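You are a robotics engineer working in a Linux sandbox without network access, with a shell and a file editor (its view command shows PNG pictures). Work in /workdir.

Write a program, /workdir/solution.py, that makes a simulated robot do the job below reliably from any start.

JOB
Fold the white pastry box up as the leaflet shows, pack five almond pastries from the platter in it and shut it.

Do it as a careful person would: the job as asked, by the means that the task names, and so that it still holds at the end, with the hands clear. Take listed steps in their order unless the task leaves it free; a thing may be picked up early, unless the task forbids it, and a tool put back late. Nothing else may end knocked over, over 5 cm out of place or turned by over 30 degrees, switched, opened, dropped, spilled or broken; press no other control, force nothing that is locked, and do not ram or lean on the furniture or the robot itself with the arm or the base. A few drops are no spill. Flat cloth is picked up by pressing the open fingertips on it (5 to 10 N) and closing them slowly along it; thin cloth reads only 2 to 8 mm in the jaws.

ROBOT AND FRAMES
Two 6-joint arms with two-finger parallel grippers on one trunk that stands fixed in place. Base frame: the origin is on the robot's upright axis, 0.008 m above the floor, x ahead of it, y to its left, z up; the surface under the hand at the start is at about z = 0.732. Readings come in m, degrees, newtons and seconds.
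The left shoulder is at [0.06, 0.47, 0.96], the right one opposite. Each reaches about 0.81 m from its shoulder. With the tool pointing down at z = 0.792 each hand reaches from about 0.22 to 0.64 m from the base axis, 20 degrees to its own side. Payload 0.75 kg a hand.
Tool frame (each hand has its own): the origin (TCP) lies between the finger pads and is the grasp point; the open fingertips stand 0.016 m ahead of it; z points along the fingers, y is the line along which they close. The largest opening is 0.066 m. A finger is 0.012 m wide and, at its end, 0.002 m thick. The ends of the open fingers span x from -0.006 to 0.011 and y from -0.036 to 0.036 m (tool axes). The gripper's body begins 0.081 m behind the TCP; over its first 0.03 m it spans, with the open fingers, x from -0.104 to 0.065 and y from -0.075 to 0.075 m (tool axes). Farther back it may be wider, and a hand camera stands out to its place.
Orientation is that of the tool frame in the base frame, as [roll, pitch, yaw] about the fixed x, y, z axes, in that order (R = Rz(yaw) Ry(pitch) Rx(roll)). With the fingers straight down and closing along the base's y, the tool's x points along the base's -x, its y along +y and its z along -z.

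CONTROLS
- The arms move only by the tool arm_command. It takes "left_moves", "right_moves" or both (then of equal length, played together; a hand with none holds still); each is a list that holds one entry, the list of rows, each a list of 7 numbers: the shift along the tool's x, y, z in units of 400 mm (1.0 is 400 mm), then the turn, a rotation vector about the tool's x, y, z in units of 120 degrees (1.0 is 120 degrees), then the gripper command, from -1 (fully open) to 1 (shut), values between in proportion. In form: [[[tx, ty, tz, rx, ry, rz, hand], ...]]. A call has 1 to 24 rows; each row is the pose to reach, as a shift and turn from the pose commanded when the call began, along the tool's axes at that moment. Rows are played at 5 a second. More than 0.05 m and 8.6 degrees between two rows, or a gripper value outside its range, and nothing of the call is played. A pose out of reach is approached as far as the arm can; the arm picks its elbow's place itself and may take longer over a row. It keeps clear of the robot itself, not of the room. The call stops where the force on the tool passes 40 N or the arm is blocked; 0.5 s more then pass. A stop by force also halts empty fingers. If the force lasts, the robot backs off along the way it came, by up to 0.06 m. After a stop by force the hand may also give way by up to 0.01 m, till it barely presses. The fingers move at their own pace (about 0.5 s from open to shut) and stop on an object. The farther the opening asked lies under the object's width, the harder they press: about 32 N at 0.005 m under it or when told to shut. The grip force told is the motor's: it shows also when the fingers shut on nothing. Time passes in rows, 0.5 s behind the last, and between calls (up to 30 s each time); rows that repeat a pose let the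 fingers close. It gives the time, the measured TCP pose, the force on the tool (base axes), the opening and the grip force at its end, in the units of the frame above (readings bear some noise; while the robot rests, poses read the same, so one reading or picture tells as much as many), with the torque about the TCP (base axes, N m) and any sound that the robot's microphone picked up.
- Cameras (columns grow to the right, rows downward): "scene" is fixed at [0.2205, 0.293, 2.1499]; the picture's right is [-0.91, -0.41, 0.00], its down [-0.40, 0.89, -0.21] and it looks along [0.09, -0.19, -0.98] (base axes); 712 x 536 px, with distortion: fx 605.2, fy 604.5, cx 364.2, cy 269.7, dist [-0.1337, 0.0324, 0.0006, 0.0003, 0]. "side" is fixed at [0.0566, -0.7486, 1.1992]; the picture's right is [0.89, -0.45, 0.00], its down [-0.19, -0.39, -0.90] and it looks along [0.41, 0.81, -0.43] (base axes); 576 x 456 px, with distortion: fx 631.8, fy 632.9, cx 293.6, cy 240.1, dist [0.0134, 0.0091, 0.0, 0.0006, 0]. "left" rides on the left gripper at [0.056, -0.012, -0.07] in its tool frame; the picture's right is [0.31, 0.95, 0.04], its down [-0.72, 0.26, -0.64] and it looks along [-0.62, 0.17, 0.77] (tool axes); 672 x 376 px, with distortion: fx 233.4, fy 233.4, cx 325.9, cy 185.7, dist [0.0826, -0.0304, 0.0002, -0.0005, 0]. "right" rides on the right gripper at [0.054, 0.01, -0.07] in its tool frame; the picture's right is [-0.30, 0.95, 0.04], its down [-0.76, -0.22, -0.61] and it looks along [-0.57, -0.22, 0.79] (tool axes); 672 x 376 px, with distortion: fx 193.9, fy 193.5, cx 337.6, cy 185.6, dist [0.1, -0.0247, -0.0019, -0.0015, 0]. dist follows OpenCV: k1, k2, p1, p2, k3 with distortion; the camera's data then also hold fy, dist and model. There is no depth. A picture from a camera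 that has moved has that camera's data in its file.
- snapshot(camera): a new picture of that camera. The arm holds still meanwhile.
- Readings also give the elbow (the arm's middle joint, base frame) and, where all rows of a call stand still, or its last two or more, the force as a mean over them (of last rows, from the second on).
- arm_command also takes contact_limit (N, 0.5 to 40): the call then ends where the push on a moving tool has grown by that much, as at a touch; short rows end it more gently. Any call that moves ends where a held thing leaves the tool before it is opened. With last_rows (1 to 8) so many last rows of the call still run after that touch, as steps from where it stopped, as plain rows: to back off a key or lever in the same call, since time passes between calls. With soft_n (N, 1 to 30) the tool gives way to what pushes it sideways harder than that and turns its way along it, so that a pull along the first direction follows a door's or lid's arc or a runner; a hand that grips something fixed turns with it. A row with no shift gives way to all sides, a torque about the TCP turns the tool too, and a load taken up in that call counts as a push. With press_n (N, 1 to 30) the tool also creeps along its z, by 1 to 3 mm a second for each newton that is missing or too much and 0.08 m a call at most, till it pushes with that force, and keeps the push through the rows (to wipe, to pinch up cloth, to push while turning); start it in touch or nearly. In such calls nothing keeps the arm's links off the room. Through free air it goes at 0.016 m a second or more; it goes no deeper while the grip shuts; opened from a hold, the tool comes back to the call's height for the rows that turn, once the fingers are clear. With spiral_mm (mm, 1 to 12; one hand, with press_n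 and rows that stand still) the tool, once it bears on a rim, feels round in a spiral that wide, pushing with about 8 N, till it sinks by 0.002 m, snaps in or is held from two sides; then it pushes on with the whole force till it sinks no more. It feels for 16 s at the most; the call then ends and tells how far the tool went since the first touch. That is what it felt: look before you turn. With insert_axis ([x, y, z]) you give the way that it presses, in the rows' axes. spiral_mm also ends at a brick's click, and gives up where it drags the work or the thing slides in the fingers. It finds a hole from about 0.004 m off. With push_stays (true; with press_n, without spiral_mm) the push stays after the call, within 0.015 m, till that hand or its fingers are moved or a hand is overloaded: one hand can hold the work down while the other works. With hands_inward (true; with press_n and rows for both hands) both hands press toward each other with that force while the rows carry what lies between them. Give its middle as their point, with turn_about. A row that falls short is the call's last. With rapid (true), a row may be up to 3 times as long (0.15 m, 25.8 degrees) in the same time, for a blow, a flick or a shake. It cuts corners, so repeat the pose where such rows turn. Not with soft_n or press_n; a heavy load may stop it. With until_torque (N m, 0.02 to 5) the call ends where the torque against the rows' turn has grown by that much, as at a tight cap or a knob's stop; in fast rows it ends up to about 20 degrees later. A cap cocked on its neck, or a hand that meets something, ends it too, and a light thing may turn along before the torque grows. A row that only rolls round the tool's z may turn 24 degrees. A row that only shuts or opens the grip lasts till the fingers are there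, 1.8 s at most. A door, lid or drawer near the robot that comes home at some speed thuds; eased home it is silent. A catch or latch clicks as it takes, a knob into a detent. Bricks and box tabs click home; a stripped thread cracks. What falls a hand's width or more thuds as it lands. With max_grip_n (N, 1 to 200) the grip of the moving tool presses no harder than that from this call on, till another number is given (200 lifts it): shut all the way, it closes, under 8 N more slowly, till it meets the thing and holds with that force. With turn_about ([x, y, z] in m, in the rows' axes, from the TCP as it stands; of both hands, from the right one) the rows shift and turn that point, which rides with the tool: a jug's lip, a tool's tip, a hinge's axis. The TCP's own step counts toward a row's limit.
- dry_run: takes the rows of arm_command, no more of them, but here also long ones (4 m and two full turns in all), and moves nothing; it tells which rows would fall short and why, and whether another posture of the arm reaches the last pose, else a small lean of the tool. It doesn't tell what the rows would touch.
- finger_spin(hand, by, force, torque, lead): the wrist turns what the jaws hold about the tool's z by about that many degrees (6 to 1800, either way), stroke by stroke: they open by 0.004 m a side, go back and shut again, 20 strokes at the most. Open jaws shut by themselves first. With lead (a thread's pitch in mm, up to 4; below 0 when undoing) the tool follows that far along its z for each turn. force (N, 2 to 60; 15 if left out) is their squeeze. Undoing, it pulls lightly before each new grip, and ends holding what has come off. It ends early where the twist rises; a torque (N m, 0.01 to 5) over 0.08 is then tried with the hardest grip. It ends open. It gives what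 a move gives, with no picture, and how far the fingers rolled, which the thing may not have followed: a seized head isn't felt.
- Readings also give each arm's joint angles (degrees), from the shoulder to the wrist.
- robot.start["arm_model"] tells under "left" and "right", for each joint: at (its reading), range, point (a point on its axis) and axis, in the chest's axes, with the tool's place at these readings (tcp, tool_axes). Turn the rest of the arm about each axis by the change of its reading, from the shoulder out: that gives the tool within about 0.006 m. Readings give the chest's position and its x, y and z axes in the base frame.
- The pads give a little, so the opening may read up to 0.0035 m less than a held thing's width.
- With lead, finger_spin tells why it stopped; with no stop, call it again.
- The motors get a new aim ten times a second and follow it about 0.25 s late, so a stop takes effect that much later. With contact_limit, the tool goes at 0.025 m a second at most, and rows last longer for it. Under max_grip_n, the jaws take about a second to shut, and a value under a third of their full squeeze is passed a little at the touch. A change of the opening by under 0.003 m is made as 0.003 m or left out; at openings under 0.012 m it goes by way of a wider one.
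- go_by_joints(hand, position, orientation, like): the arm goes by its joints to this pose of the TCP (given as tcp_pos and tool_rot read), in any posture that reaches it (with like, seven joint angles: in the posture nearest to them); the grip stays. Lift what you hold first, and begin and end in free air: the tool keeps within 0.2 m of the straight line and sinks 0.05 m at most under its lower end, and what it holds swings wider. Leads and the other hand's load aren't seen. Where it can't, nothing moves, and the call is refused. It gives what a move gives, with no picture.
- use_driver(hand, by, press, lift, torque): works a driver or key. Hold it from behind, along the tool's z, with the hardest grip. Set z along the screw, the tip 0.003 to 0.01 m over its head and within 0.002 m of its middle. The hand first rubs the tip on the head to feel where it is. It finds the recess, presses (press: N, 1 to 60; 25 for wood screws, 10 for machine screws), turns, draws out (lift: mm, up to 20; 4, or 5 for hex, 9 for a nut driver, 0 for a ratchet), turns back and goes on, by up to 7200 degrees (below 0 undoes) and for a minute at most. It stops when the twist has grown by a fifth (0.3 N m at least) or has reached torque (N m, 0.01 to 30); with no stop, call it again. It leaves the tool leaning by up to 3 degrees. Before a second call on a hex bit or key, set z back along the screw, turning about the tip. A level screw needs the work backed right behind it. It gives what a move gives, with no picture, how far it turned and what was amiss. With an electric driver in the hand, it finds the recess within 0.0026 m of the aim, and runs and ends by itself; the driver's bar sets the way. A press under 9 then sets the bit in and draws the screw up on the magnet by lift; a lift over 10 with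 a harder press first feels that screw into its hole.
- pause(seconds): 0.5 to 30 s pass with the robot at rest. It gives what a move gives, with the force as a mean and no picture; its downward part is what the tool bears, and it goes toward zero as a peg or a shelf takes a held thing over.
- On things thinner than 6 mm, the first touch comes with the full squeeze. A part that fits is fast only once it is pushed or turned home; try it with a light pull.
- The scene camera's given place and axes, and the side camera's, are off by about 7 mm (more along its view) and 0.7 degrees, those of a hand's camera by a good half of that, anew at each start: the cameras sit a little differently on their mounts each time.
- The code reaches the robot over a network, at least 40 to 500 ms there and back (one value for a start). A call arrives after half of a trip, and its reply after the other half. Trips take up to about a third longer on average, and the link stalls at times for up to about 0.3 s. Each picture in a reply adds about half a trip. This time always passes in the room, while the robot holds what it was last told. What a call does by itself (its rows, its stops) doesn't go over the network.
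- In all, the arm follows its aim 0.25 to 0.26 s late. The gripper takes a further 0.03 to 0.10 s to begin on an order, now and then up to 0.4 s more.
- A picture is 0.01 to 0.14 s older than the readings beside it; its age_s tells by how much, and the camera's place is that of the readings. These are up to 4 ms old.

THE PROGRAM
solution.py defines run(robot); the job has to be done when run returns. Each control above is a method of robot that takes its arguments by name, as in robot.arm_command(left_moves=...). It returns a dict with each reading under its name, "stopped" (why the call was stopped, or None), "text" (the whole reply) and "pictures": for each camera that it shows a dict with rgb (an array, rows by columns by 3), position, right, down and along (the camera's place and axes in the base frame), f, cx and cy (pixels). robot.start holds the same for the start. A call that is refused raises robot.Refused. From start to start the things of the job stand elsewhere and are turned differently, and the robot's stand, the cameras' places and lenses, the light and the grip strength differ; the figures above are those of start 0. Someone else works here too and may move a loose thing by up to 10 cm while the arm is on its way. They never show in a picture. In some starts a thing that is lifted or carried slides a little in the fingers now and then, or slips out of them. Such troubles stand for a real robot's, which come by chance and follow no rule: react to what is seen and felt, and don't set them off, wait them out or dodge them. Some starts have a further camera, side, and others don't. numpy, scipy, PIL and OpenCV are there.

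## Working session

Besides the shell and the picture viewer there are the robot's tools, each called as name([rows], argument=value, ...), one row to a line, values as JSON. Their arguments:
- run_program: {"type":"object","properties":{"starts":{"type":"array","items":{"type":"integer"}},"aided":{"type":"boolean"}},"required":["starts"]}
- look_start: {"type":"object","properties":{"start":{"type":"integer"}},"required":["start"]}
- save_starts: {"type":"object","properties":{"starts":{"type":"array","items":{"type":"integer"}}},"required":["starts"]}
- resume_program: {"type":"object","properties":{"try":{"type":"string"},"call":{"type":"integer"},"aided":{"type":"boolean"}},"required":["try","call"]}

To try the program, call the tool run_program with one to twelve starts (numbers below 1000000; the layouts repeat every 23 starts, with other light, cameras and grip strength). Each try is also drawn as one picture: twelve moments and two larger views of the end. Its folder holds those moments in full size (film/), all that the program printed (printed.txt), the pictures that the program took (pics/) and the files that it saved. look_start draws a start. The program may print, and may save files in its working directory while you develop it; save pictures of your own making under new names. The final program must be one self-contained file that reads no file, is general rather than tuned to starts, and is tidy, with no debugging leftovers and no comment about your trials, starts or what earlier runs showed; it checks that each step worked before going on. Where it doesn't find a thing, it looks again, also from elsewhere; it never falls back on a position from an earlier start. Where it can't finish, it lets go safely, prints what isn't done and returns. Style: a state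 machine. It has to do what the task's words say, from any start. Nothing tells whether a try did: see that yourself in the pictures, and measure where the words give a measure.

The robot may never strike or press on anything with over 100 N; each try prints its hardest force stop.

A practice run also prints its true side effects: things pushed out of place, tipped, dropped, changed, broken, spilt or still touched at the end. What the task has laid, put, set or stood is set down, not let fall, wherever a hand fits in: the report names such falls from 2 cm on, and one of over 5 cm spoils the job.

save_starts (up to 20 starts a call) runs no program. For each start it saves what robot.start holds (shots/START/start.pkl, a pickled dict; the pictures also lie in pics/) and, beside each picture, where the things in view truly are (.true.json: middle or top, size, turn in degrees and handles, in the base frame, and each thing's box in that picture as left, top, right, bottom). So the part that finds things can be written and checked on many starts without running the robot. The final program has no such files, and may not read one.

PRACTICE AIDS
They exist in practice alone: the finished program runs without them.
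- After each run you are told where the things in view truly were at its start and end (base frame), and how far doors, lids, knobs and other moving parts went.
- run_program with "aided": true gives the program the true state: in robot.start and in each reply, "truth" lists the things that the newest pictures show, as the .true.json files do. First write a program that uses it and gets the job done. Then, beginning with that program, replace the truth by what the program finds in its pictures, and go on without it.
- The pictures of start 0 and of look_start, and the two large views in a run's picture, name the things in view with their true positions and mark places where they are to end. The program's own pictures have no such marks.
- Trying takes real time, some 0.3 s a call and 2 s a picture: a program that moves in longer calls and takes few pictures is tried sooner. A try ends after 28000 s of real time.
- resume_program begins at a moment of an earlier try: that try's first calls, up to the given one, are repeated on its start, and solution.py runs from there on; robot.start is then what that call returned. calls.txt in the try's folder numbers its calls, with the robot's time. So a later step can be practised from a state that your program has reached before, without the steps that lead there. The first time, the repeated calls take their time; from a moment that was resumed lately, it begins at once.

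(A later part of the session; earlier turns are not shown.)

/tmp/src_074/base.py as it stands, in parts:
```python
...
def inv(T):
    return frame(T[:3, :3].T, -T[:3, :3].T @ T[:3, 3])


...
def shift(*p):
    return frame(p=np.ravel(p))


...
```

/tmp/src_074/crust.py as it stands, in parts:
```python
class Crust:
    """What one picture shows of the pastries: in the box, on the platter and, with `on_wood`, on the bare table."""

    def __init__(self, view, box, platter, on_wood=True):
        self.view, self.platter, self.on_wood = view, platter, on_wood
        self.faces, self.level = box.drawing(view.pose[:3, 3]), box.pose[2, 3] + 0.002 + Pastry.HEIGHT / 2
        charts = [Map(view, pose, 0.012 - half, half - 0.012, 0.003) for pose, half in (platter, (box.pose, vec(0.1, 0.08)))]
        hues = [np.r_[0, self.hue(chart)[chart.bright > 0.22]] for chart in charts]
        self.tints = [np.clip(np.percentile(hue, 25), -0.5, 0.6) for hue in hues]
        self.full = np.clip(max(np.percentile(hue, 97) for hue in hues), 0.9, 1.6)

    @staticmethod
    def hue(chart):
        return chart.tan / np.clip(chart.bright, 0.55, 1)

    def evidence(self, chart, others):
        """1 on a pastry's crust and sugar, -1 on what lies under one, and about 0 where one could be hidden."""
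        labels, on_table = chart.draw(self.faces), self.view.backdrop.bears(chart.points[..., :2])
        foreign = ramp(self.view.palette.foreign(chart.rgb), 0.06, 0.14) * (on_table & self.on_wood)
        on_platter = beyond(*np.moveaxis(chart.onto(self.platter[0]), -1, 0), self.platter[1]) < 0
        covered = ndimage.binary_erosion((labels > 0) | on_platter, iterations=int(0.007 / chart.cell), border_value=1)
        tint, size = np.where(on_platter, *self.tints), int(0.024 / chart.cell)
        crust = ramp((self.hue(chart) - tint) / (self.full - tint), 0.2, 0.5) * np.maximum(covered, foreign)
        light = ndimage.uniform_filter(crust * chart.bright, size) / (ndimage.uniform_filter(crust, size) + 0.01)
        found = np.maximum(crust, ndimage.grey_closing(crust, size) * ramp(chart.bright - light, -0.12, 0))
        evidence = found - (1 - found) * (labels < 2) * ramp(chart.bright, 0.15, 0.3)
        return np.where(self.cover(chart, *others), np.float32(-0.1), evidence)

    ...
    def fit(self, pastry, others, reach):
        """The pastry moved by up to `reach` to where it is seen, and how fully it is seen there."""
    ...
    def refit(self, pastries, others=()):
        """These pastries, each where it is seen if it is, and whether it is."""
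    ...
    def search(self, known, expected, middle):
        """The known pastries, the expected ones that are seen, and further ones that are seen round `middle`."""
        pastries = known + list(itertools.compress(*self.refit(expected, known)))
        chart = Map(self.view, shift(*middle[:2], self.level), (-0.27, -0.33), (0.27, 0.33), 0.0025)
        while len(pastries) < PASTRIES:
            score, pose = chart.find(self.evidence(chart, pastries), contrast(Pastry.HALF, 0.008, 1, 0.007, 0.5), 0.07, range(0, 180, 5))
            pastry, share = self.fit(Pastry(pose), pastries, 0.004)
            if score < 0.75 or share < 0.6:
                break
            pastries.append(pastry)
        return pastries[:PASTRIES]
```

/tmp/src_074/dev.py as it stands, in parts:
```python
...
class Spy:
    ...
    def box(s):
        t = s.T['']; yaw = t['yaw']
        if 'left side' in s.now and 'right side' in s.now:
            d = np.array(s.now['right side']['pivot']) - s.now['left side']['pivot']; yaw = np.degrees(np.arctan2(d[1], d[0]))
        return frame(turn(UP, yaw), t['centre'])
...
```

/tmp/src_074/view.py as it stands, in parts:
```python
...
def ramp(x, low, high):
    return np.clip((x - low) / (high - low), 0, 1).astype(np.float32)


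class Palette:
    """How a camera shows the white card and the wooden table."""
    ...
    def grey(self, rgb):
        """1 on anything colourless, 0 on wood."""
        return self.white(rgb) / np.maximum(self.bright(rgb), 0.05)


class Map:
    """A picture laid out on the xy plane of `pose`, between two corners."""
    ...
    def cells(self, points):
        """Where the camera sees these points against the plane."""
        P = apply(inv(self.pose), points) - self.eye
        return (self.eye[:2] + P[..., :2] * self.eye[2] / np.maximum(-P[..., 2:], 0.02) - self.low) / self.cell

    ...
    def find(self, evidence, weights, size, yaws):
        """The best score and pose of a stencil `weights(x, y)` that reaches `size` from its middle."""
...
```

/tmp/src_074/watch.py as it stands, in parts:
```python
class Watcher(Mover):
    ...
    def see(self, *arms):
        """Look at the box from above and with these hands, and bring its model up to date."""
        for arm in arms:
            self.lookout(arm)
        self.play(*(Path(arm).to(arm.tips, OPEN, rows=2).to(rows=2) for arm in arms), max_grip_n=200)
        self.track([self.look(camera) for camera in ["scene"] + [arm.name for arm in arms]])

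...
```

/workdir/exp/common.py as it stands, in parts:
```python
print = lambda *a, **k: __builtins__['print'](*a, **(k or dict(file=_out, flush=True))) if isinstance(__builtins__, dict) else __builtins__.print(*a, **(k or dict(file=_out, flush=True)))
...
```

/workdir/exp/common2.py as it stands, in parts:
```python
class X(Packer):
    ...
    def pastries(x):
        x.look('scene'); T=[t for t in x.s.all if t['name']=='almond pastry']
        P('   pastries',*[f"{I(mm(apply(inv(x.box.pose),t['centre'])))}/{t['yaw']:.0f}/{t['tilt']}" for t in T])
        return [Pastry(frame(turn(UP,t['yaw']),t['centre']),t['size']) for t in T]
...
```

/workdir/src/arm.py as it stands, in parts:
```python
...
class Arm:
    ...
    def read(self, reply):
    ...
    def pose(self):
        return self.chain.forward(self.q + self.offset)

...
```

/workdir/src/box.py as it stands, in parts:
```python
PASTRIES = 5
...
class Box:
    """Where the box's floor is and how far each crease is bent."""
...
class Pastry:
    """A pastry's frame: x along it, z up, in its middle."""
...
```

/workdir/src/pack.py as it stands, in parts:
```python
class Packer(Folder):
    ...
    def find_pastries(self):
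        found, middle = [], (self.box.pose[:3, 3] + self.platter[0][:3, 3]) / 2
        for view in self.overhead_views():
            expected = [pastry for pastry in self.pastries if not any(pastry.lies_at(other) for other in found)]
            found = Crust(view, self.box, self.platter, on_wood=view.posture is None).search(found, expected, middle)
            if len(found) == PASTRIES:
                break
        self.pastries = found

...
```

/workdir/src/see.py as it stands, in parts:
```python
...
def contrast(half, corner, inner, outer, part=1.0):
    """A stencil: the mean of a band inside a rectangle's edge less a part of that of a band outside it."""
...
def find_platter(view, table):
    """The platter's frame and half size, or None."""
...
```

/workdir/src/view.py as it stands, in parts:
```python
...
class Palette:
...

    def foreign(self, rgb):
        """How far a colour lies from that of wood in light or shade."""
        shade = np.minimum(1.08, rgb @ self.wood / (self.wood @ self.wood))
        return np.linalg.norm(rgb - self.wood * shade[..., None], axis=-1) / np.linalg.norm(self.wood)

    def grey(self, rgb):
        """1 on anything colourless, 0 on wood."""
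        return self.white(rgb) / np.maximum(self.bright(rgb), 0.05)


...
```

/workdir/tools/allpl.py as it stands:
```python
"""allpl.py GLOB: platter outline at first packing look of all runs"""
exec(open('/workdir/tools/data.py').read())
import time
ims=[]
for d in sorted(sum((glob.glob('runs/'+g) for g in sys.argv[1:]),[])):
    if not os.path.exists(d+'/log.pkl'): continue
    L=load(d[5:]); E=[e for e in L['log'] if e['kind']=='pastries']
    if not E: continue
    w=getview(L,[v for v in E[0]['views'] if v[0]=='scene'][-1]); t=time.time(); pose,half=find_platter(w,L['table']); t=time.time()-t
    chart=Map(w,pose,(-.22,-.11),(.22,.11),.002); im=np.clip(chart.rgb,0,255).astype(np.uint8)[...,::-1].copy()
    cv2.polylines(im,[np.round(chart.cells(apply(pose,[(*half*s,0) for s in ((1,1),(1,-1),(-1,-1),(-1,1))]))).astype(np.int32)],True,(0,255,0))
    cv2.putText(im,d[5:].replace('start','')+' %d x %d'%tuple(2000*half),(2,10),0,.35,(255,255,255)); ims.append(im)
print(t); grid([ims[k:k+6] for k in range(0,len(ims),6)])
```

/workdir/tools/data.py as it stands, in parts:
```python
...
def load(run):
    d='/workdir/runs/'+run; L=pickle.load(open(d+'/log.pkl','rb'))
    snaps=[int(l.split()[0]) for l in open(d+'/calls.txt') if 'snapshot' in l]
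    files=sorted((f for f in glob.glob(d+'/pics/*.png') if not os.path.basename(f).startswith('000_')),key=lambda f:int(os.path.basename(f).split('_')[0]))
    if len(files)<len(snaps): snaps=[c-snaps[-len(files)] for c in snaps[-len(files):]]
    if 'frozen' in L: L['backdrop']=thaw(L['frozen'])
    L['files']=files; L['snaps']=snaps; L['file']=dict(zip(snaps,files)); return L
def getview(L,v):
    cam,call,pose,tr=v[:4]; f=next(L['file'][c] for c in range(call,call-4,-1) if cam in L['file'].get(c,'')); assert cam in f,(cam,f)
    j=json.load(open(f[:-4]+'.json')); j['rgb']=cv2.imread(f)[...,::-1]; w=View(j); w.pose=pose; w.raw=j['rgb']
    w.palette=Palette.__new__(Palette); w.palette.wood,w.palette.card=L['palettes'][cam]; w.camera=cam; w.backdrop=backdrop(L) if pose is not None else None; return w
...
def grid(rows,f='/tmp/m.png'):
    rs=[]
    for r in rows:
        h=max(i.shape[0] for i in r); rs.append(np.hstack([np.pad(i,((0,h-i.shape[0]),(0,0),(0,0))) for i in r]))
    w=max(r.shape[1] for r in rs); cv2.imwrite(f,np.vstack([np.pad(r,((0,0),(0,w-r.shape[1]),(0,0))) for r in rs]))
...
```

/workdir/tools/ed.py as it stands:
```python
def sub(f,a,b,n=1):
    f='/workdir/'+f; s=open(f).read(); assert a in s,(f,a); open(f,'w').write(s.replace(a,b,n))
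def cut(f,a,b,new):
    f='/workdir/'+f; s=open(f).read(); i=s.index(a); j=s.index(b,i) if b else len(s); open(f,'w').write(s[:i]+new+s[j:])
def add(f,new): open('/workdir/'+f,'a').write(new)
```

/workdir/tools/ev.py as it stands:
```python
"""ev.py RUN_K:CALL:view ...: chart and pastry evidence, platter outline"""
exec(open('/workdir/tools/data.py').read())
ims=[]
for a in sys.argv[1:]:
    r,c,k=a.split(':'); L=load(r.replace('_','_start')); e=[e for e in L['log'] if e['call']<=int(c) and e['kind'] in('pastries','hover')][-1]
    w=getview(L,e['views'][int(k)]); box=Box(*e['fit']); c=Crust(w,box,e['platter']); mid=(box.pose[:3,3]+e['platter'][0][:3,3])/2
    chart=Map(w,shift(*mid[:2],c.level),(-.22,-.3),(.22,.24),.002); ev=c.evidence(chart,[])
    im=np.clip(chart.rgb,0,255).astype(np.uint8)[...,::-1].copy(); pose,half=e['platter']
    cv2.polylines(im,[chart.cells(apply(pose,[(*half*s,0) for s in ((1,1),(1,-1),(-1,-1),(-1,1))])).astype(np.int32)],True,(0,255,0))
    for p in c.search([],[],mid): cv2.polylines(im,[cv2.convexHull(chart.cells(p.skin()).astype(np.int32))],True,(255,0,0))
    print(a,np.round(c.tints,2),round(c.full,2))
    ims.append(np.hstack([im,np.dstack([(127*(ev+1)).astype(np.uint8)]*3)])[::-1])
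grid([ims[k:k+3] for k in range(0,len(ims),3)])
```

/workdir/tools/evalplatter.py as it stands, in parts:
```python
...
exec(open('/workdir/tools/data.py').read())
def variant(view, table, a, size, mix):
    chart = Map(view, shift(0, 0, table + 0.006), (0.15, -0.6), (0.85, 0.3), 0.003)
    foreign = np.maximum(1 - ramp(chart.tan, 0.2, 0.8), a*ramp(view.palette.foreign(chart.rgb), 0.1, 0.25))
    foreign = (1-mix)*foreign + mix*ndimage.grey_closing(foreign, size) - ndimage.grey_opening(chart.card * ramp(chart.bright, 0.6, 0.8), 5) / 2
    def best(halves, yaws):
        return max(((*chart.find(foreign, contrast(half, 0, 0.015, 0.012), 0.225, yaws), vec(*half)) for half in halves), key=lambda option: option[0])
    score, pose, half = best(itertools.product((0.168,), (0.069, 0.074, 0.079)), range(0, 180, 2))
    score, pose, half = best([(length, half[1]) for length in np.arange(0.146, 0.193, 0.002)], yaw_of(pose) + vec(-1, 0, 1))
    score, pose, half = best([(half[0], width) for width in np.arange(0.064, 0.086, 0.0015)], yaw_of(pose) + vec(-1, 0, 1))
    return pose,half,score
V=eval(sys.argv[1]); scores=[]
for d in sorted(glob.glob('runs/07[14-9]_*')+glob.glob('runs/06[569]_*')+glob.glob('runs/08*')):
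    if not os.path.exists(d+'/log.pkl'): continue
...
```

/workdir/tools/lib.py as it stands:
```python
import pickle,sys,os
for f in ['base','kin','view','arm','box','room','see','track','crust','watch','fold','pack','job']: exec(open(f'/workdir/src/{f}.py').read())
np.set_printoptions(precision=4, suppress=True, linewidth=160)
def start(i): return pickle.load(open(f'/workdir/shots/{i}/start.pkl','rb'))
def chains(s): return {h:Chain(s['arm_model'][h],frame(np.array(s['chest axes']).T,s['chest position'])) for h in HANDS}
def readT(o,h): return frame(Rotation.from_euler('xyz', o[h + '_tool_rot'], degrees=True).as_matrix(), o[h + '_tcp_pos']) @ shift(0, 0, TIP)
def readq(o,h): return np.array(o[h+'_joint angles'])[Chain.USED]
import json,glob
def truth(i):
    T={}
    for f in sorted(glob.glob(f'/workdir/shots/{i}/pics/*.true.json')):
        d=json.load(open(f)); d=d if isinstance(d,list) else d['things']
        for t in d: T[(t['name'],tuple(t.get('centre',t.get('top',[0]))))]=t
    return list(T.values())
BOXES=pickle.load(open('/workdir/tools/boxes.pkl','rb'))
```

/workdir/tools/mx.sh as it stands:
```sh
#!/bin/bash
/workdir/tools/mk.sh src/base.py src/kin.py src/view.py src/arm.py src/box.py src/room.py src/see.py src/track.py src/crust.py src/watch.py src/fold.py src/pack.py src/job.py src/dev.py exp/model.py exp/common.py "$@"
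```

View /tmp/m.png

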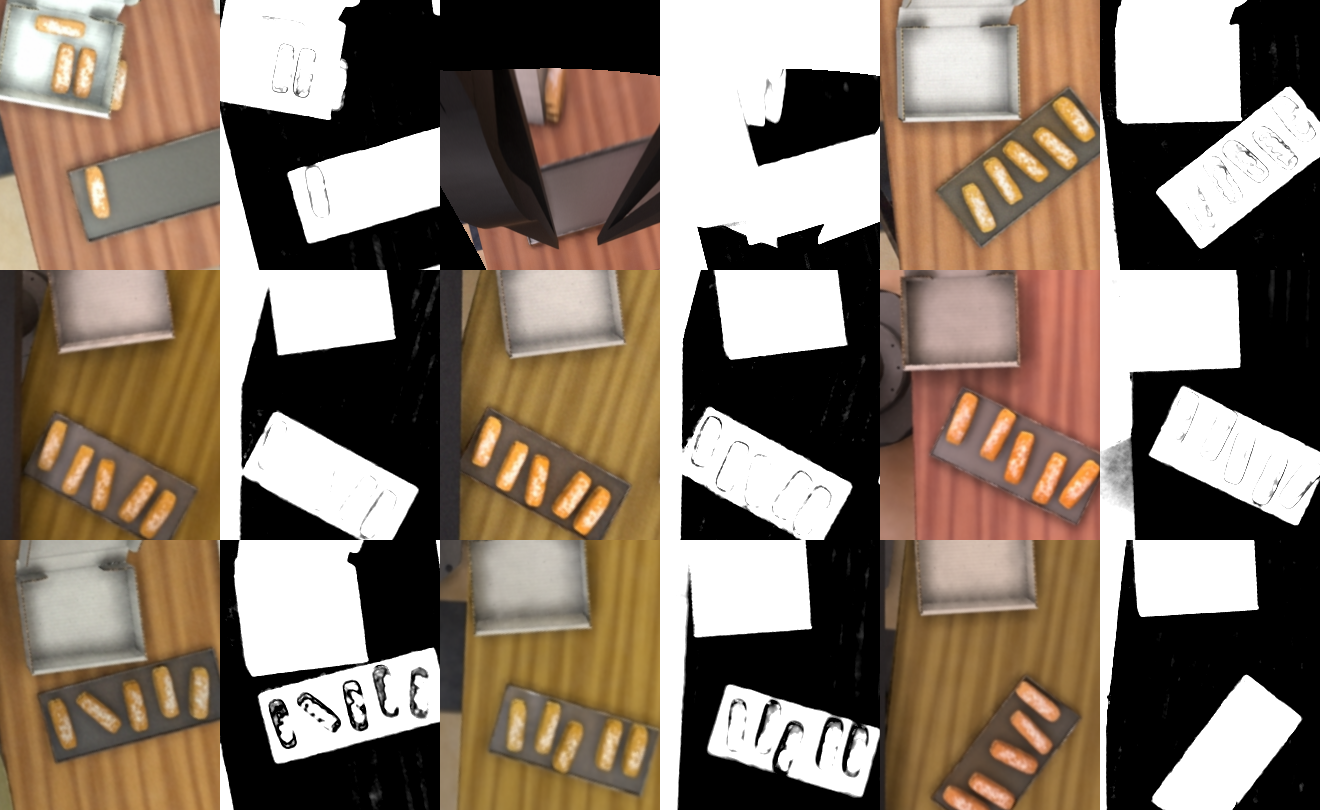

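```bash
cd /workdir && grep -n "foreign" src/*.py | cut -c1-120 && python3 - <<'EOF'
exec(open('tools/ed.py').read())
cut('src/view.py','    def foreign(self, rgb):','    def grey(self, rgb):','')
add('src/view.py','''

class Grain:
    """The spread of the bare table's colours in one picture."""

    def __init__(self, view, table):
        chart = Map(view, shift(0, 0, table), (0.25, -0.45), (0.68, 0.35), 0.005)
        bare = np.vstack([view.palette.wood, chart.rgb[(chart.wood > 0.9) & chart.plain]])
        self.middle, self.weights = np.median(bare, axis=0), np.eye(3) / 0.07 ** 2
        for _ in range(4):
            offsets = self.offsets(bare[self.foreign(bare) < 0.3])
            self.weights = np.linalg.inv(offsets.T @ offsets / (1 + len(offsets)) + 1e-4 * np.eye(3))

    def offsets(self, rgb):
        offsets = np.log((rgb + 10) / (self.middle + 10))
        return offsets - np.minimum(offsets.mean(-1, keepdims=True), 0)

    def foreign(self, rgb):
        """0 on the table in light or shade, and 1 on colours unlike it."""
        offsets = self.offsets(rgb)
        return ramp(np.sqrt((offsets @ self.weights * offsets).sum(-1)), 2.5, 6)
''')
sub('src/see.py','ramp(view.palette.foreign(chart.rgb), 0.1, 0.25))','Grain(view, table).foreign(chart.rgb))')
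sub('src/crust.py','''in the box, on the platter and, with `on_wood`, on the bare table."""

    def __init__(self, view, box, platter, on_wood=True):
        self.view, self.platter, self.on_wood = view, platter, on_wood
''','''in the box, on the platter and on the bare table."""

    def __init__(self, view, box, platter):
        self.view, self.platter, self.grain = view, platter, Grain(view, box.pose[2, 3])
''')
sub('src/crust.py','ramp(self.view.palette.foreign(chart.rgb), 0.06, 0.14) * (on_table & self.on_wood)','self.grain.foreign(chart.rgb) * on_table')
sub('src/pack.py',', on_wood=view.posture is None','')
cut('tools/evalplatter.py','def variant','for d in sorted','''for f in sys.argv[1:]: exec(open(f).read())
src=open('/workdir/src/see.py').read(); src=src[src.index('def find_platter'):src.index('def find_leaflet')].replace('(pose, half) if score > 0.3 else None','pose,half,score')
exec(patch(src) if 'patch' in dir() else src); scores=[]; V=()
variant=find_platter
''')
EOF
echo "patch=lambda s:s.replace('Grain(view, table).foreign(chart.rgb))','ndimage.grey_erosion(Grain(view, table).foreign(chart.rgb), 3))')" > /tmp/p1.py
export OMP_NUM_THREADS=1; python3 tools/evalplatter.py > /tmp/a.txt & python3 tools/evalplatter.py /tmp/p1.py > /tmp/b.txt; wait; cat /tmp/a.txt /tmp/b.txt; python3 tools/allpl.py '069_*' '071_*' '074_*' '06[56]_*'
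```

```text
src/crust.py:21:        foreign = ramp(self.view.palette.foreign(chart.rgb), 0.06, 0.14) * (on_table & self.on_wood)
src/crust.py:25:        crust = ramp((self.hue(chart) - tint) / (self.full - tint), 0.2, 0.5) * np.maximum(covered, fore
src/see.py:118:    foreign = np.maximum(1 - ramp(chart.tan, 0.2, 0.8), ramp(view.palette.foreign(chart.rgb), 0.1, 0.25))
src/see.py:119:    foreign = (foreign + ndimage.grey_closing(foreign, 9) - ndimage.grey_opening(chart.card * ramp(chart.
src/see.py:122:        return max(((*chart.find(foreign, contrast(half, 0, 0.015, 0.012), 0.225, yaws), vec(*half)) for 
src/see.py:162:        foreign = self(chart) & ~ndimage.binary_dilation(panels, iterations=2) & (np.ptp(shade, axis=-1) 
src/see.py:163:        self.trim(1.0 * wood + 3 * (panels == 1) - 3 * foreign)
src/view.py:79:    def foreign(self, rgb):
065_start11 (-15, 0, 0, 0) (-15, 0, 0, 0) [0.92 0.91 0.91]
065_start3 (-6, 21, -6, 0) (-6, 21, -6, 0) [0.87 0.81 0.85]
065_start8 (1, 24, -7, 0) (1, 24, -7, 0) [0.92 0.9  0.86]
066_start11 (-8, -1, 0, 0) (-8, -1, 0, 0) [0.92 0.93 0.94]
066_start23 (-6, 26, 6, 0) (-3, 1, 0, 0) [0.95 0.91 0.92]
071_start57 (6, 3, 0, 2) (8, 1, 0, 0) [0.87 0.78 0.84]
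074_start80 (-7, 1, 0, 0) (-7, 1, 0, -2) [0.9  0.86 0.86]
() [0.72 0.73 0.73 0.74 0.77 0.78] 0.8949128985404968
065_start11 (-13, -2, 0, 2) (-13, -2, 0, 0) [0.87 0.87 0.88]
065_start3 (-3, 18, -6, 0) (-6, 21, -6, 0) [0.82 0.75 0.81]
065_start8 (-2, 24, -7, 0) (-2, 24, -7, 0) [0.85 0.82 0.83]
066_start11 (-8, -1, 0, 2) (-8, -1, 0, 0) [0.87 0.88 0.91]
066_start23 (-3, 25, 6, 0) (3, -1, 0, 0) [0.88 0.88 0.9 ]
071_start57 (6, 3, 1, 0) (6, 3, 1, 0) [0.82 0.74 0.81]
074_start80 (-7, 1, 1, -2) (-7, 1, 1, -2) [0.84 0.81 0.84]
() [0.67 0.69 0.69 0.7  0.71 0.72] 0.8377610445022583
3.064058542251587
```

View /tmp/m.png

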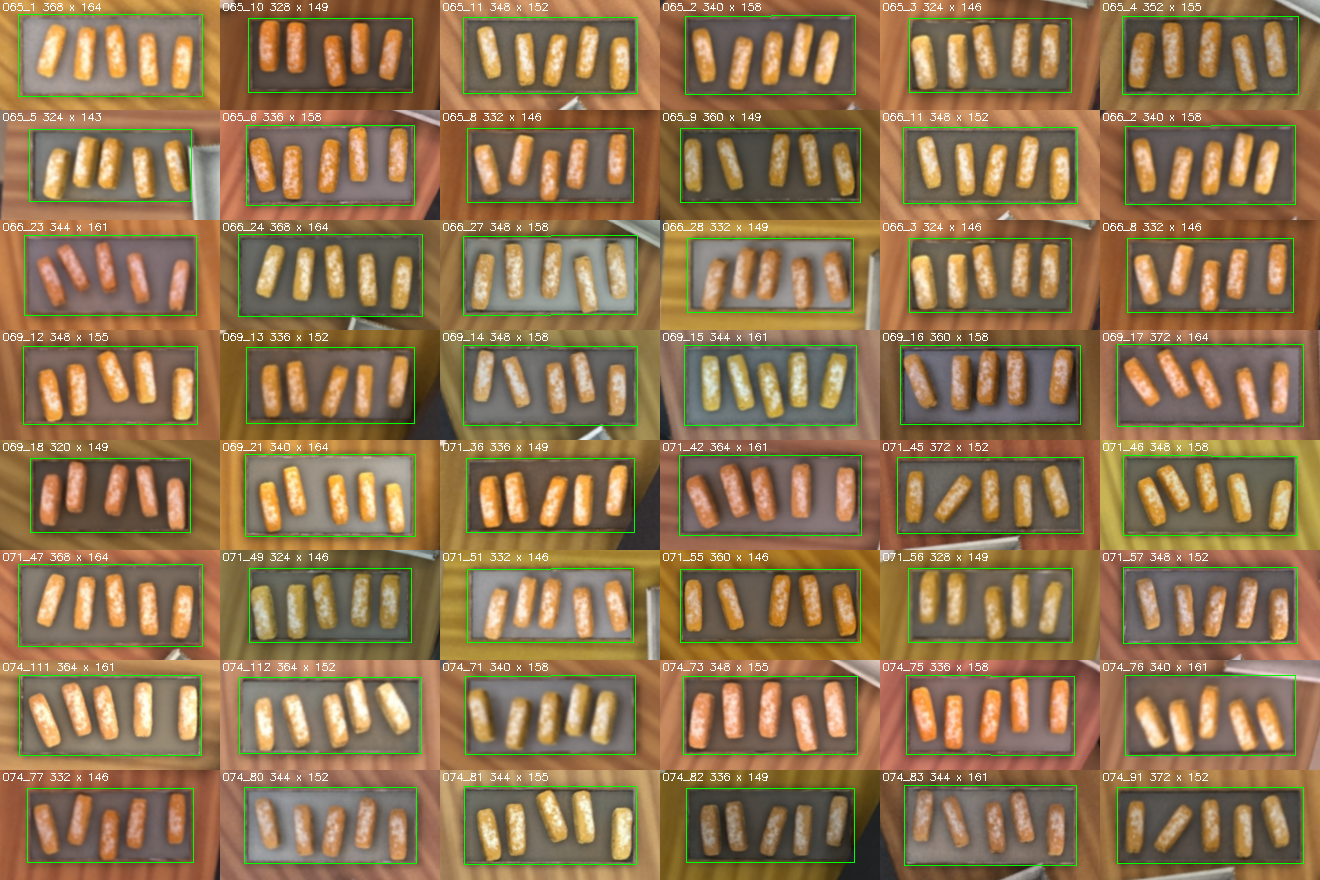

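```bash
cd /workdir && python3 - <<'EOF'
exec(open('tools/ed.py').read())
sub('src/see.py','Grain(view, table).foreign(chart.rgb))','ndimage.grey_erosion(Grain(view, table).foreign(chart.rgb), 3))')
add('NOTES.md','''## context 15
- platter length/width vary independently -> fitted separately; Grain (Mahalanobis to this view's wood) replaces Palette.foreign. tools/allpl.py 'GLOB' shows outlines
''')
EOF
cat tools/evalcrust.py; export OMP_NUM_THREADS=1; python3 tools/ev.py 074_91:785:0 074_112:789:0 074_112:786:1 074_112:786:2 074_112:700:1 074_112:622:1
```

```text
"""evalcrust.py [patch.py] RUN_K...: search from scratch in each scene view of the packing looks"""
exec(open('/workdir/tools/data.py').read())
args=sys.argv[1:]
if args[0].endswith('.py'): exec(open(args.pop(0)).read())
for r in args:
    L=load(r.replace('_','_start')); E=[e for e in L['log'] if e['kind']=='pastries'][:7]; miss=false=0; sh=[]; er=[]; em=[]
    for e in E:
        v=[v for v in e['views'] if v[0]=='scene'][-1]; w=getview(L,v); box=Box(*e['fit']); c=Crust(w,box,e['platter'])
        T=[Pastry(inv(L['bias'])@frame(turn(UP,t['yaw']),t['centre'])) for t in v[3] if t['name']=='almond pastry']
        ps=c.search([],[],(box.pose[:3,3]+e['platter'][0][:3,3])/2)
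        for t in T:
            D=min((inv(t.pose)@p.pose for p in ps),key=lambda D:np.linalg.norm(D[:2,3]),default=shift(1,1,1))
            if np.linalg.norm(D[:2,3])>.02: miss+=1; print(' ',e['call'],np.round(t.pose[:3,3],3),end='')
            else: er.append((1000*D[0,3],1000*D[1,3],(yaw_of(D)+90)%180-90))
            sh.append(c.fit(t,[o for o in T if o is not t],.005)[1])
        false+=max(0,sum(all(np.linalg.norm(t.pose[:2,3]-p.pose[:2,3])>.02 for t in T) for p in ps)-(5-len(T)))
        if e is E[0]:
            j=Packer.__new__(Packer); j.box=box; em=[c.fit(s,[],.01)[1] for s in j.slots()]
    print(r,'miss',miss,'false',false,'share %.2f %.2f'%(min(sh),np.median(sh)),'empty %.2f'%max(em),'err',np.abs(er).max(0).round())
074_91:785:0 [0.01 0.05] 1.47
074_112:789:0 [0.29 0.03] 1.6
074_112:786:1 [ 0.31 -0.02] 1.6
074_112:786:2 [0.21 0.  ] 1.6
074_112:700:1 [ 0.39 -0.08] 1.6
074_112:622:1 [ 0.47 -0.12] 1.6
```

View /tmp/m.png

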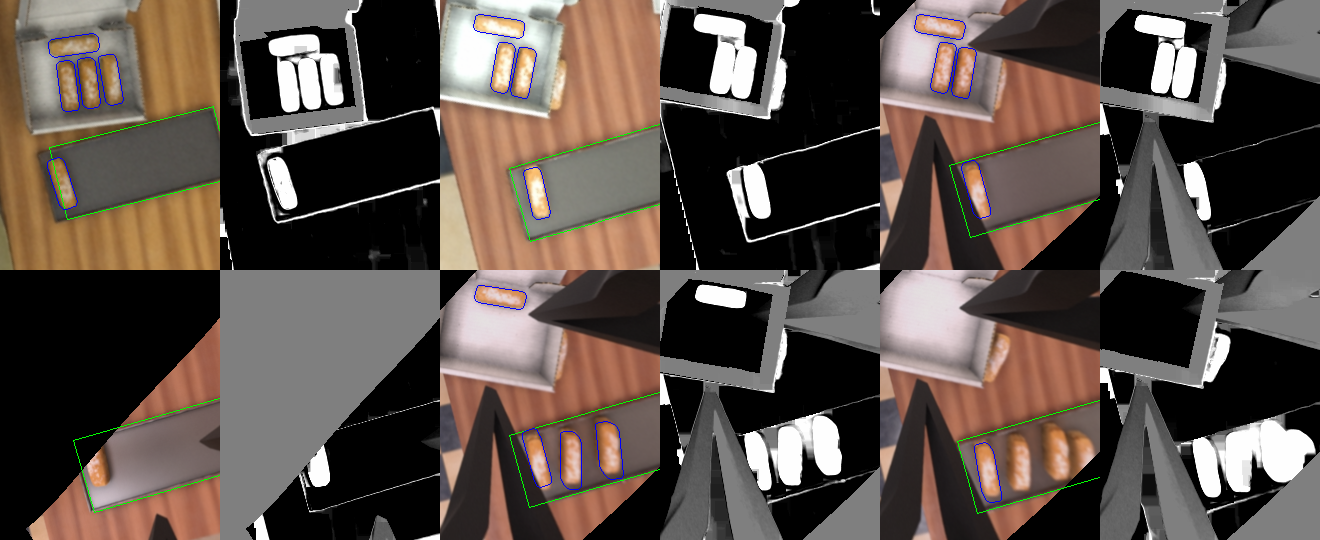

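```bash
cd /workdir && python3 - <<'EOF'
exec(open('tools/ed.py').read())
sub('src/crust.py','''        crust = ramp((self.hue(chart) - tint) / (self.full - tint), 0.2, 0.5) * np.maximum(covered, foreign)
''','''        tan = ramp((self.hue(chart) - tint) / (self.full - tint), 0.2, 0.5)
        crust = np.maximum(tan * covered, ndimage.grey_opening(tan * foreign, size // 3 | 1))
''')
sub('tools/ev.py',"c=Crust(w,box,e['platter'])","e['platter']=find_platter(w,L['table']) if w.camera=='scene' else e['platter']; c=Crust(w,box,e['platter'])")
sub('tools/evalcrust.py',"c=Crust(w,box,e['platter'])","c=Crust(w,box,find_platter(w,L['table']))")
EOF
export OMP_NUM_THREADS=1; python3 tools/ev.py 074_91:785:0 074_112:789:0 074_112:622:1 ; python3 tools/evalcrust.py 065_1 065_2 065_3 065_4 065_5 065_6 065_8 065_9 065_10 > /tmp/a.txt & python3 tools/evalcrust.py 065_11 066_2 066_3 066_8 066_11 066_23 066_24 066_27 066_28 > /tmp/b.txt; wait; cat /tmp/a.txt /tmp/b.txt
```

```text
074_91:785:0 [0.01 0.05] 1.47
074_112:789:0 [0.29 0.03] 1.6
074_112:622:1 [ 0.47 -0.12] 1.6
  532 [ 0.507 -0.157  0.765]  532 [ 0.469 -0.205  0.765]  532 [ 0.437 -0.263  0.765]  532 [ 0.563 -0.035  0.765]  532 [ 0.53  -0.094  0.765]065_1 miss 5 false 0 share 0.95 0.98 empty -0.49 err [2. 2. 2.]
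065_2 miss 0 false 0 share 0.95 0.99 empty -0.99 err [4. 5. 2.]
065_3 miss 0 false 0 share 0.82 0.97 empty -0.99 err [7. 6. 2.]
065_4 miss 0 false 0 share 0.96 1.00 empty -0.97 err [7. 2. 3.]
065_5 miss 0 false 0 share 0.84 0.94 empty -0.97 err [4. 6. 6.]
065_6 miss 0 false 0 share 0.93 0.98 empty -0.97 err [5. 2. 2.]
  738 [0.425 0.03  0.771]  769 [0.425 0.03  0.77 ]065_8 miss 2 false 0 share 0.09 0.86 empty -0.98 err [11.  2.  4.]
065_9 miss 0 false 0 share 0.86 0.91 empty -0.98 err [4. 2. 3.]
065_10 miss 0 false 0 share 0.85 0.93 empty -0.95 err [2. 4. 2.]
065_11 miss 0 false 0 share 0.81 0.97 empty -0.99 err [7. 5. 2.]
066_2 miss 0 false 0 share 0.63 0.98 empty -0.99 err [5. 4. 3.]
066_3 miss 0 false 0 share 0.82 0.98 empty -0.99 err [8. 5. 3.]
  714 [0.427 0.076 0.762]066_8 miss 1 false 0 share 0.39 0.85 empty -0.98 err [4. 2. 3.]
066_11 miss 0 false 0 share 0.82 0.94 empty -0.99 err [7. 5. 1.]
066_23 miss 0 false 0 share 0.67 0.83 empty -0.98 err [6. 3. 4.]
066_24 miss 0 false 0 share 0.86 0.98 empty -0.97 err [3. 3. 2.]
066_27 miss 0 false 0 share 0.65 0.98 empty -0.99 err [7. 1. 4.]
066_28 miss 0 false 0 share 0.67 0.86 empty -0.98 err [4. 7. 7.]
```

View /tmp/m.png

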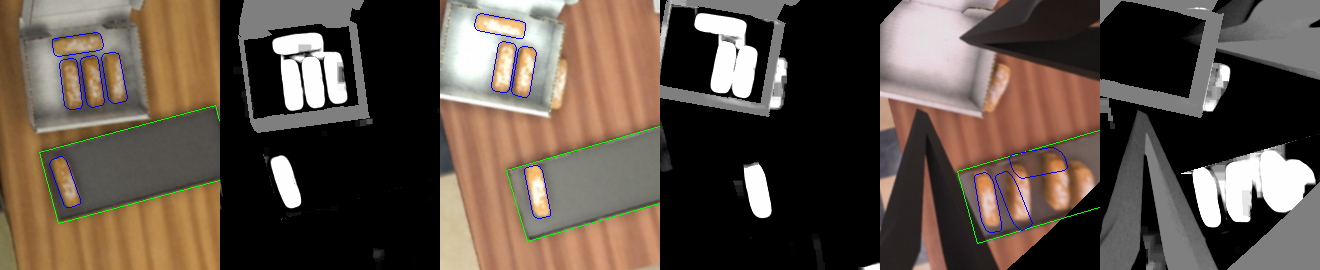

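```bash
cd /workdir && export OMP_NUM_THREADS=1; cat > /tmp/c1.py <<'EOF'
exec(open('/workdir/tools/data.py').read())
L=load('065_start1'); e=[e for e in L['log'] if e['kind']=='pastries' and e['call']==532][0]
w=getview(L,[v for v in e['views'] if v[0]=='scene'][-1]); box=Box(*e['fit']); c=Crust(w,box,find_platter(w,L['table'])); middle=(box.pose[:3,3]+e['platter'][0][:3,3])/2
chart = Map(w, shift(*middle[:2], c.level), (-0.27, -0.33), (0.27, 0.33), 0.0025); ev=c.evidence(chart,[])
score, pose = chart.find(ev, contrast(Pastry.HALF, 0.008, 1, 0.007, 0.5), 0.07, range(0, 180, 5)); print(score,chart.cells(pose[:3,3]),ev.shape,c.fit(Pastry(pose),[],.004)[1])
grid([[cv2.resize(np.hstack([np.clip(chart.rgb,0,255).astype(np.uint8)[...,::-1],np.dstack([(127*(ev+1)).astype(np.uint8)]*3)])[::-1],None,fx=1.5,fy=1.5)]])
EOF
python3 /tmp/c1.py
```

```text
1.1259318590164185 [109. 152.] (264, 216) 0.5952477
```

View /tmp/m.png

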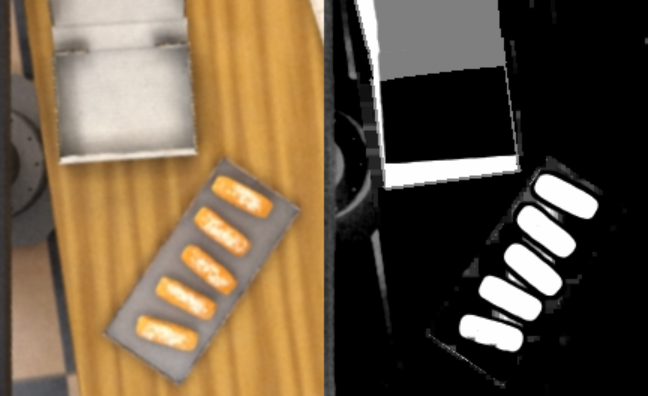

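```bash
cd /workdir && python3 - <<'EOF'
exec(open('tools/ed.py').read())
cut('src/crust.py','        pastries = known + list(','        return pastries[:PASTRIES]','''        pastries, doubtful = known + list(itertools.compress(*self.refit(expected, known))), []
        chart = Map(self.view, shift(*middle[:2], self.level), (-0.27, -0.33), (0.27, 0.33), 0.0025)
        steep = np.linalg.norm(chart.points - self.view.pose[:3, 3], axis=-1) < 1.35 * chart.eye[2]
        while len(pastries) < PASTRIES and len(doubtful) < 3:
            evidence = steep * self.evidence(chart, pastries + doubtful)
            score, pose = chart.find(evidence, contrast(Pastry.HALF, 0.008, 1, 0.007, 0.5), 0.07, range(0, 180, 5))
            if score < 0.75:
                break
            pastry, share = self.fit(Pastry(pose), pastries, 0.004)
            (pastries if share > 0.6 else doubtful).append(pastry)
''')
EOF
export OMP_NUM_THREADS=1; python3 tools/evalcrust.py 065_1 066_23; cat tools/mockall.sh; cat src/fold.py | sed -n 400,627p
```

```text
  532 [ 0.563 -0.035  0.765]065_1 miss 1 false 1 share 0.95 0.98 empty -0.49 err [2. 2. 2.]
066_23 miss 0 false 0 share 0.67 0.83 empty -0.98 err [6. 3. 4.]
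#!/bin/bash
cd /workdir; echo ${@:-0 1 2 3 4 5 6 7 8 9 10 11} | tr ' ' '\n' | OMP_NUM_THREADS=1 xargs -P2 -I{} sh -c 'python3 tools/mock.py {} > /tmp/mock{}.txt 2>&1'
for i in ${@:-0 1 2 3 4 5 6 7 8 9 10 11}; do echo "$i: $(cut -c9-12 /tmp/mock$i.txt) d$(grep -c drag /tmp/mock$i/out.txt) $(grep slot /tmp/mock$i/out.txt | awk '{printf "%s%s",$3,substr($4,1,1)}' | sed s/0r1r2r3r4r//) $(grep -v present /tmp/mock$i/out.txt | grep -B1 -E '^(While|Not|[A-Za-z]*Error)' | grep -v '^--' | sed -E 's/^ *[0-9]+ (t[0-9]+ >> )?//; s/While [a-z ]*:/!/; s/Not done.*/NOT DONE/; s/ [0-9]+,.*//' | sort | uniq -c | sed -E 's/^ +//' | tr '\n' ';' | cut -c1-300)"; done
    def held(self):
        """The box's pose as the right hand means it; a tipped box sags a little from there."""
        return self.right.aim @ inv(self.on_front(-5)) @ self.box.pose if self.box.tipped else self.box.pose

    def present(self, flat, tips, *tasks):
        """Carry the box near the pose `flat`, tipped by an angle within `tips`, to where these tasks are easy."""
        def place(x, y, yaw, tip):
            return shift(x / 1000, y / 1000, 0) @ flat @ about(FOOT, UP, yaw / 3) @ about(FOOT, (1, 0, 0), tip / 2)

        def moving(poses):
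            return self.holding_front(*(pose @ sag for pose in (self.box.pose, *poses))).as_held()

        sag, yaw = inv(self.box.pose) @ self.held(), yaw_of(flat)
        hold = self.held() @ inv(self.box.pose) @ self.on_front(-5 if tips[0] else 6)
        ease, way = self.best_place([Task(self.right, [hold], 0.01, 0, 0, False).as_held(), *tasks], moving, place,
                                    (-100, -120, -75 - 3 * yaw, 2 * tips[0]), (100, 100, 120 - 3 * yaw, 2 * tips[1]))
        if ease < -0.1:
            raise Stuck("there is no room to fold the lid")
        for pose in way:
            self.carry(pose @ sag)
        P('present', round(ease, 1), len(way), I(mm(way[-1][:3, 3])), I(rotvec(way[-1][:3, :3])))

    def fold_lid(self, strokes):
        """The right hand tips the box forward, so that its lid floats, and the left makes these (panel, goal, hold) strokes."""
        flat = self.box.pose
        tipped = [flat @ about(FOOT, UP, yaw - yaw_of(flat)) @ about(FOOT, (1, 0, 0), 15) for yaw in (-5, 38)]
        self.make_room(self.holding_front(flat, *tipped))
        self.take_front(*tipped)
        try:
            for name, goal, hold in strokes:
                for _ in range(3):
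                    self.lookout(self.left)
                    self.present(flat, (11, 30), self.plan_aloft(name, goal))
                    self.see(self.left); self.note('tipped', self.right)
                    self.check_grip(self.right, "front wall", 0.005, 0.014)
                    if self.choose(self.plan_aloft(name, goal))[1] > -0.1:
                        break
                self.fold_aloft(name, goal, hold)
        finally:
            self.put_flat(flat)

    def put_flat(self, flat):
        """Set the tipped box down near where it stood, and let it go."""
        self.let_go(self.left)
        self.box.pose = self.held()
        with contextlib.suppress(Trouble):
            self.lookout(self.left)
            self.present(flat, (0, 0))
        if self.box.tipped:
            self.carry(flat)
        self.withdraw(self.right, 0.03)

    def fold_aloft(self, name, goal, hold):
        """Close the fingers round a panel of the floating lid and turn it over its crease."""
        arm, task, first, last = self.left, self.plan_aloft(name, goal), self.box.angles[name] - 50, goal - 87
        path = self.approach(task, alone=False).to(task.frames[1], step=0.012).to(task.frames[2], opening(50, 0.031), rows=5)
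        for slant in span(50, 90, 3.5):
            path.to(self.round_edge(name, first, slant), max(0, opening(slant, 0.031) - 0.010))
        self.play(path.to(gap=0, rows=2)); self.note('shut', arm, self.right)
        self.check_grip(arm, name, most=0.02)
        path = Path(arm)
        for tilt in span(first, last, 4.5):
            path.to(self.round_edge(name, tilt, 90))
        self.play(path); self.note('top', arm, self.right)
        self.take(self.robot.pause(seconds=hold))
        path = Path(arm)
        for tilt in span(last, 0.58 * goal - 90, 6):
            path.to(self.round_edge(name, tilt, 90))
        self.play(path.to(gap=0.03, rows=3).to().to(path.end[0] @ shift(0, 0, -0.055), step=0.015))
        self.box.angles[name] = 0.55 * goal

    def behind_lid(self, back, lid, reach=0.153, off=0.0):
        """Fingertips on the lid's outside, `reach` from its crease, with the back wall and the lid so bent."""
        point = apply(self.box.bent({"back": back, "lid": lid}).panel("lid"), (0, reach, -HALF - off))
        lean = np.interp(back + lid, (85, 170), (50, 40))
        axes = self.box.pose[:3, :3] @ turn((1, 0, 0), -lean) @ tool_axes(-UP, vec(1, 0, 0))
        return frame(axes, point) @ shift(0.0049 * np.interp(back + lid + lean, (170, 190), (1, -1)), 0, 0)

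    def plan_raising(self, start=21):
        """The tasks of pinning the floor, of lifting the lid by a wing, and of standing it up from `start` on."""
        arm, box, options = self.left, self.box, []
        H = box.crease("back")
        for wing in ("near wing", "far wing"):
            F = box.astride(wing, 0.013, apply(inv(box.crease(wing)) @ box.panel("lid"), (0, 0.075, 0))[0])
            F = about(F[:3, 3], H[:3, 0], -33) @ F
            options.append(Task(arm, [F, swung(H, 70 - box.angles["back"]) @ F], 0.03, 0, -0.055 * F[:3, 2]))
        lifting = max(options, key=lambda task: self.choose(task)[0])
        arc = [self.behind_lid(a, 6, off=0.020 * np.tan(np.radians(max(0, 49 - a)))) for a in span(start - 17, 88, 4)]
        arc += [self.behind_lid(90, a) for a in (10, 14, 18, 22)]
        return Task(self.right, [self.pin(0, 0.0)], 0.04, (30,), 0.06), lifting, Task(arm, arc, 0.04, 0, -0.04 * arc[0][:3, 2])

    def lift_lid(self):
        """The right hand pins the floor and the left lifts the lid by a wing."""
        arm, H, (pinning, lifting, _) = self.left, self.box.crease("back"), self.plan_raising()
        start = self.box.angles["back"]
        self.press(pinning, 15)
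        F, path = lifting.frames[1], self.approach(lifting, alone=False)
        self.play(path.to(F, step=0.015).to(gap=0, rows=3).to())
        self.check_grip(arm, "wing")
        path = Path(arm)
        for a in [*span(start, 70, 4), *[70] * 10, *span(70, 32, 4)]:
            path.to(swung(H, a - start) @ F)
        self.play(path); self.note('lifted', arm)
        self.withdraw(arm, 0.025, by=0.05)
        self.withdraw(self.right, by=0.08)
        self.box.angles.update(back=21, lid=4)

    def stand_lid(self):
        """The right hand pins the floor; the left gets behind the lifted lid and stands it up."""
        arm, (pinning, _, standing) = self.left, self.plan_raising(self.box.angles["back"])
        self.press(pinning, 15)
        path = self.approach(standing, alone=False)
        for F in standing.frames[1:]:
            path.to(F, step=0.012)
        self.play(path.to()); self.note('up', arm)
        self.take(self.robot.pause(seconds=10))
        path = Path(arm)
        for a in span(100, 48, 5):
            path.to(self.behind_lid(a, 6))
        self.play(path.to(path.end[0] @ shift(0, 0, -0.05), step=0.02))
        self.withdraw(self.right, by=0.08)
        self.box.angles.update(back=42, lid=8)

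    def before_front(self, v, height):
        """Fingertips side by side, coming from in front of the box."""
        return self.box.pose @ frame(turn((1, 0, 0), 45) @ tool_axes(-UP, vec(1, 0, 0)), (SHUTTING_LINE, v, height)) @ shift(-0.0049, 0, 0)

    def press_over(self, name, goal=156, hold=10):
        """Take a standing side or wing by its edge and carry that over inward; this splays the ears of a side."""
        arm, H, angle = self.left, self.box.crease(name), min(self.box.angles[name], 84)
        along, reach = PANELS[name].middle, PANELS[name].length - 0.007

        def holding(a):
            return straddle(H, reach * vec(cos(a), sin(a)), np.interp(a, (50, 90, 145), (-15, 0, 46)), 0, along)

        path = self.approach(Task(arm, [holding(a) for a in (angle, 110, goal)], 0.03, 20, 0.04))
        self.play(path.to(holding(angle), step=0.015).to().to(gap=0, rows=3).to(rows=4), max_grip_n=12)
        self.check_grip(arm, name)
        path = Path(arm).to(push=-8 * UP)
        for a in span(angle, goal, 5):
            path.to(holding(a), push=-np.interp(a, (90, 130), (8, 14)) * UP)
        self.play(path.to()); self.note('over', arm)
        for force in (18, 22, 26):
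            if arm.tips[2, 3] > arm.aim[2, 3] + 0.0015:
                self.play(Path(arm).to(push=-force * UP, rows=2).to()); self.note('more', arm)
        self.take(self.robot.pause(seconds=hold))
        path = Path(arm)
        for a in span(goal, 0.59 * goal, 6):
            path.to(holding(a), push=-np.interp(a, (100, 160), (2, 12)) * UP)
        self.play(path, max_grip_n=200)
        self.withdraw(arm, 0.025, by=0.04)
        self.box.angles.update({name: 0.59 * goal} | {ear: -37 for ear, panel in PANELS.items() if panel.parent == name})
        self.strokes[name] += 1

    def on_corner(self, lid, flap, reach=0.025):
        """One fingertip on the lid and the other on its flap, `reach` from the crease: the frame and the gap."""
        box = self.box.bent({"back": 88, "lid": lid + 2, "flap": flap})
        low, high = apply(box.panel("flap"), (SHUTTING_LINE, reach, -HALF)), apply(box.panel("lid"), (SHUTTING_LINE, 0.15, -HALF))
        return frame(tool_axes(np.cross(high - low, box.pose[:3, 0]), high - low), (low + high) / 2), np.linalg.norm(high - low)

    def plan_shutting(self, back=42, lid=8):
        """The tasks of stopping the box at its front, of swinging the lid over, and of tucking the flap in.

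        A lid that is bent already is swung by the back wall.
        """
        stop, flap, ahead = self.before_front(-0.095, 0.04), np.clip(self.box.angles["flap"], 35, 62), self.box.pose[:3, 1]
        arc = [self.behind_lid(a, lid, np.interp(a, (45, 90), (0.15, 0.08))) for a in span(back - 12, 90, 4)]
        arc += [self.behind_lid(90, a, np.interp(a, (10, 58), (0.08, 0.06))) for a in span(lid, 58, 3)]
        arc = [shift(SHUTTING_LINE * self.box.pose[:3, 0]) @ F for F in arc]
        backing = frame(arc[-1][:3, :3], apply(self.box.pose, (SHUTTING_LINE, 0.0945, 0.038))) @ shift(0.0049, 0, 0)
        if lid > BENT_LID:
            arc = [shift(off * ahead - min(0.016, off / 2) * UP) @ backing for off in np.linspace(0.06, 0, 13)]
        taken, gap = self.on_corner(66, flap)
        coming = [frame(taken[:3, :3], self.on_corner(a, flap)[0][:3, 3]) for a in span(36 if lid > BENT_LID else 48, 66, 3)]
        swinging = Task(self.left, [*arc, backing], 0.04, 0, -0.04 * arc[0][:3, 2], False)
        return (Task(self.right, [stop], 0.04, 0, -0.03 * stop[:3, 2]), swinging,
                Task(self.right, [*coming, self.on_corner(78, 103)[0]], gap, 40, 0.012, False, swinging))

    def shut_lid(self):
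        """The left hand swings the lid over and then backs the box; the right tucks the flap in and presses the lid home."""
        left, right, angles, ahead = self.left, self.right, self.box.angles, self.box.pose[:3, 1]
        stopping, swinging, tucking = self.plan_shutting(angles["back"], angles["lid"])
        (_, *arc, backing), (_, *coming, _), bent = swinging.frames, tucking.frames, angles["lid"] > BENT_LID
        self.make_room(stopping, swinging, tucking)
        self.play(self.approach(stopping, alone=False).to(stopping.frames[1], step=0.01))
        self.play(self.approach(swinging, alone=False).through(arc, step=0.012).to()); self.note('half', left, right)
        if left.tips[2, 3] > left.aim[2, 3] + 0.01:
            self.play(Path(left).through(arc[::-1], step=0.012))
            raise Trouble("the lid has caught on a side wall")
        angles.update(back=90, lid=angles["lid"] if bent else 58)
        self.play(Path(right).to(self.before_front(-0.14, 0.07), step=0.02))
        self.play(self.approach(tucking, alone=False).through(coming).to(push=-3 * UP)); self.note('taken', left, right)
        if not bent:
            path = Path(left).to(shift(0.012 * UP + 0.02 * ahead) @ arc[-1], step=0.012).to(shift(0.025 * (UP + ahead)) @ backing, step=0.015)
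            self.play(path.to(shift(0.012 * ahead) @ backing, step=0.012).to(backing, step=0.004).to()); self.note('backed', left, right)
        if any(self.tuck_flap(extra) for extra in (0, 3, 6)):
            self.take(self.robot.pause(seconds=10))
        self.play(Path(left).to(shift(0.03 * ahead) @ backing, step=0.01))
        self.withdraw(left, by=0.08); self.note('left off')
        self.withdraw(right, by=0.09)
        self.take(self.robot.pause(seconds=5))
        angles.update(SHUT)

    def on_lid(self, lid):
        """One fingertip on the lid near its flap, the other in the air before the box."""
        point = apply(inv(self.box.pose) @ self.box.bent({"back": 90, "lid": lid}).panel("lid"), (0, 0.155, -HALF))
        return straddle(self.box.pose, point[1:], 14, -0.05, SHUTTING_LINE)

    def tuck_flap(self, extra):
        """Bend the flap in while the lid sinks, and let it go behind the front wall; tells whether the lid then goes home.

        The flap is pushed `extra` newtons harder, and harder still while the hand falls short.
        """
        left, right, ahead = self.left, self.right, self.box.pose[:3, 1]
        for lid, bend, force in ((66, 62, 0), (68, 80, 4), (70, 95, 7), (73, 102, 9), (76, 102, 9), (79, 100, 8)):
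            while True:
                self.play(Path(right).to(*self.on_corner(lid, bend), force * (1 + extra / 9) * ahead - 3 * UP, rows=5).to(),
                          Path(left).to(push=-0.7 * force * ahead, rows=5))
                self.note(f'tuck {lid} {bend}', right)
                if lid != 73 or extra >= 9 or (right.tips - right.aim)[:3, 3] @ ahead > 0.0005:
                    break
                extra += 3
        self.play(Path(right).to(self.on_lid(82), 0.05, -3 * UP, rows=6), Path(left).to(push=0, rows=5)); self.note('off', right)
        for lid, short in ((86, 0.01), (90, 0.003)):
            self.play(Path(right).to(self.on_lid(lid), rows=4).to()); self.note('down', left, right)
            if right.tips[2, 3] > right.aim[2, 3] + short:
                return False
        return True
```

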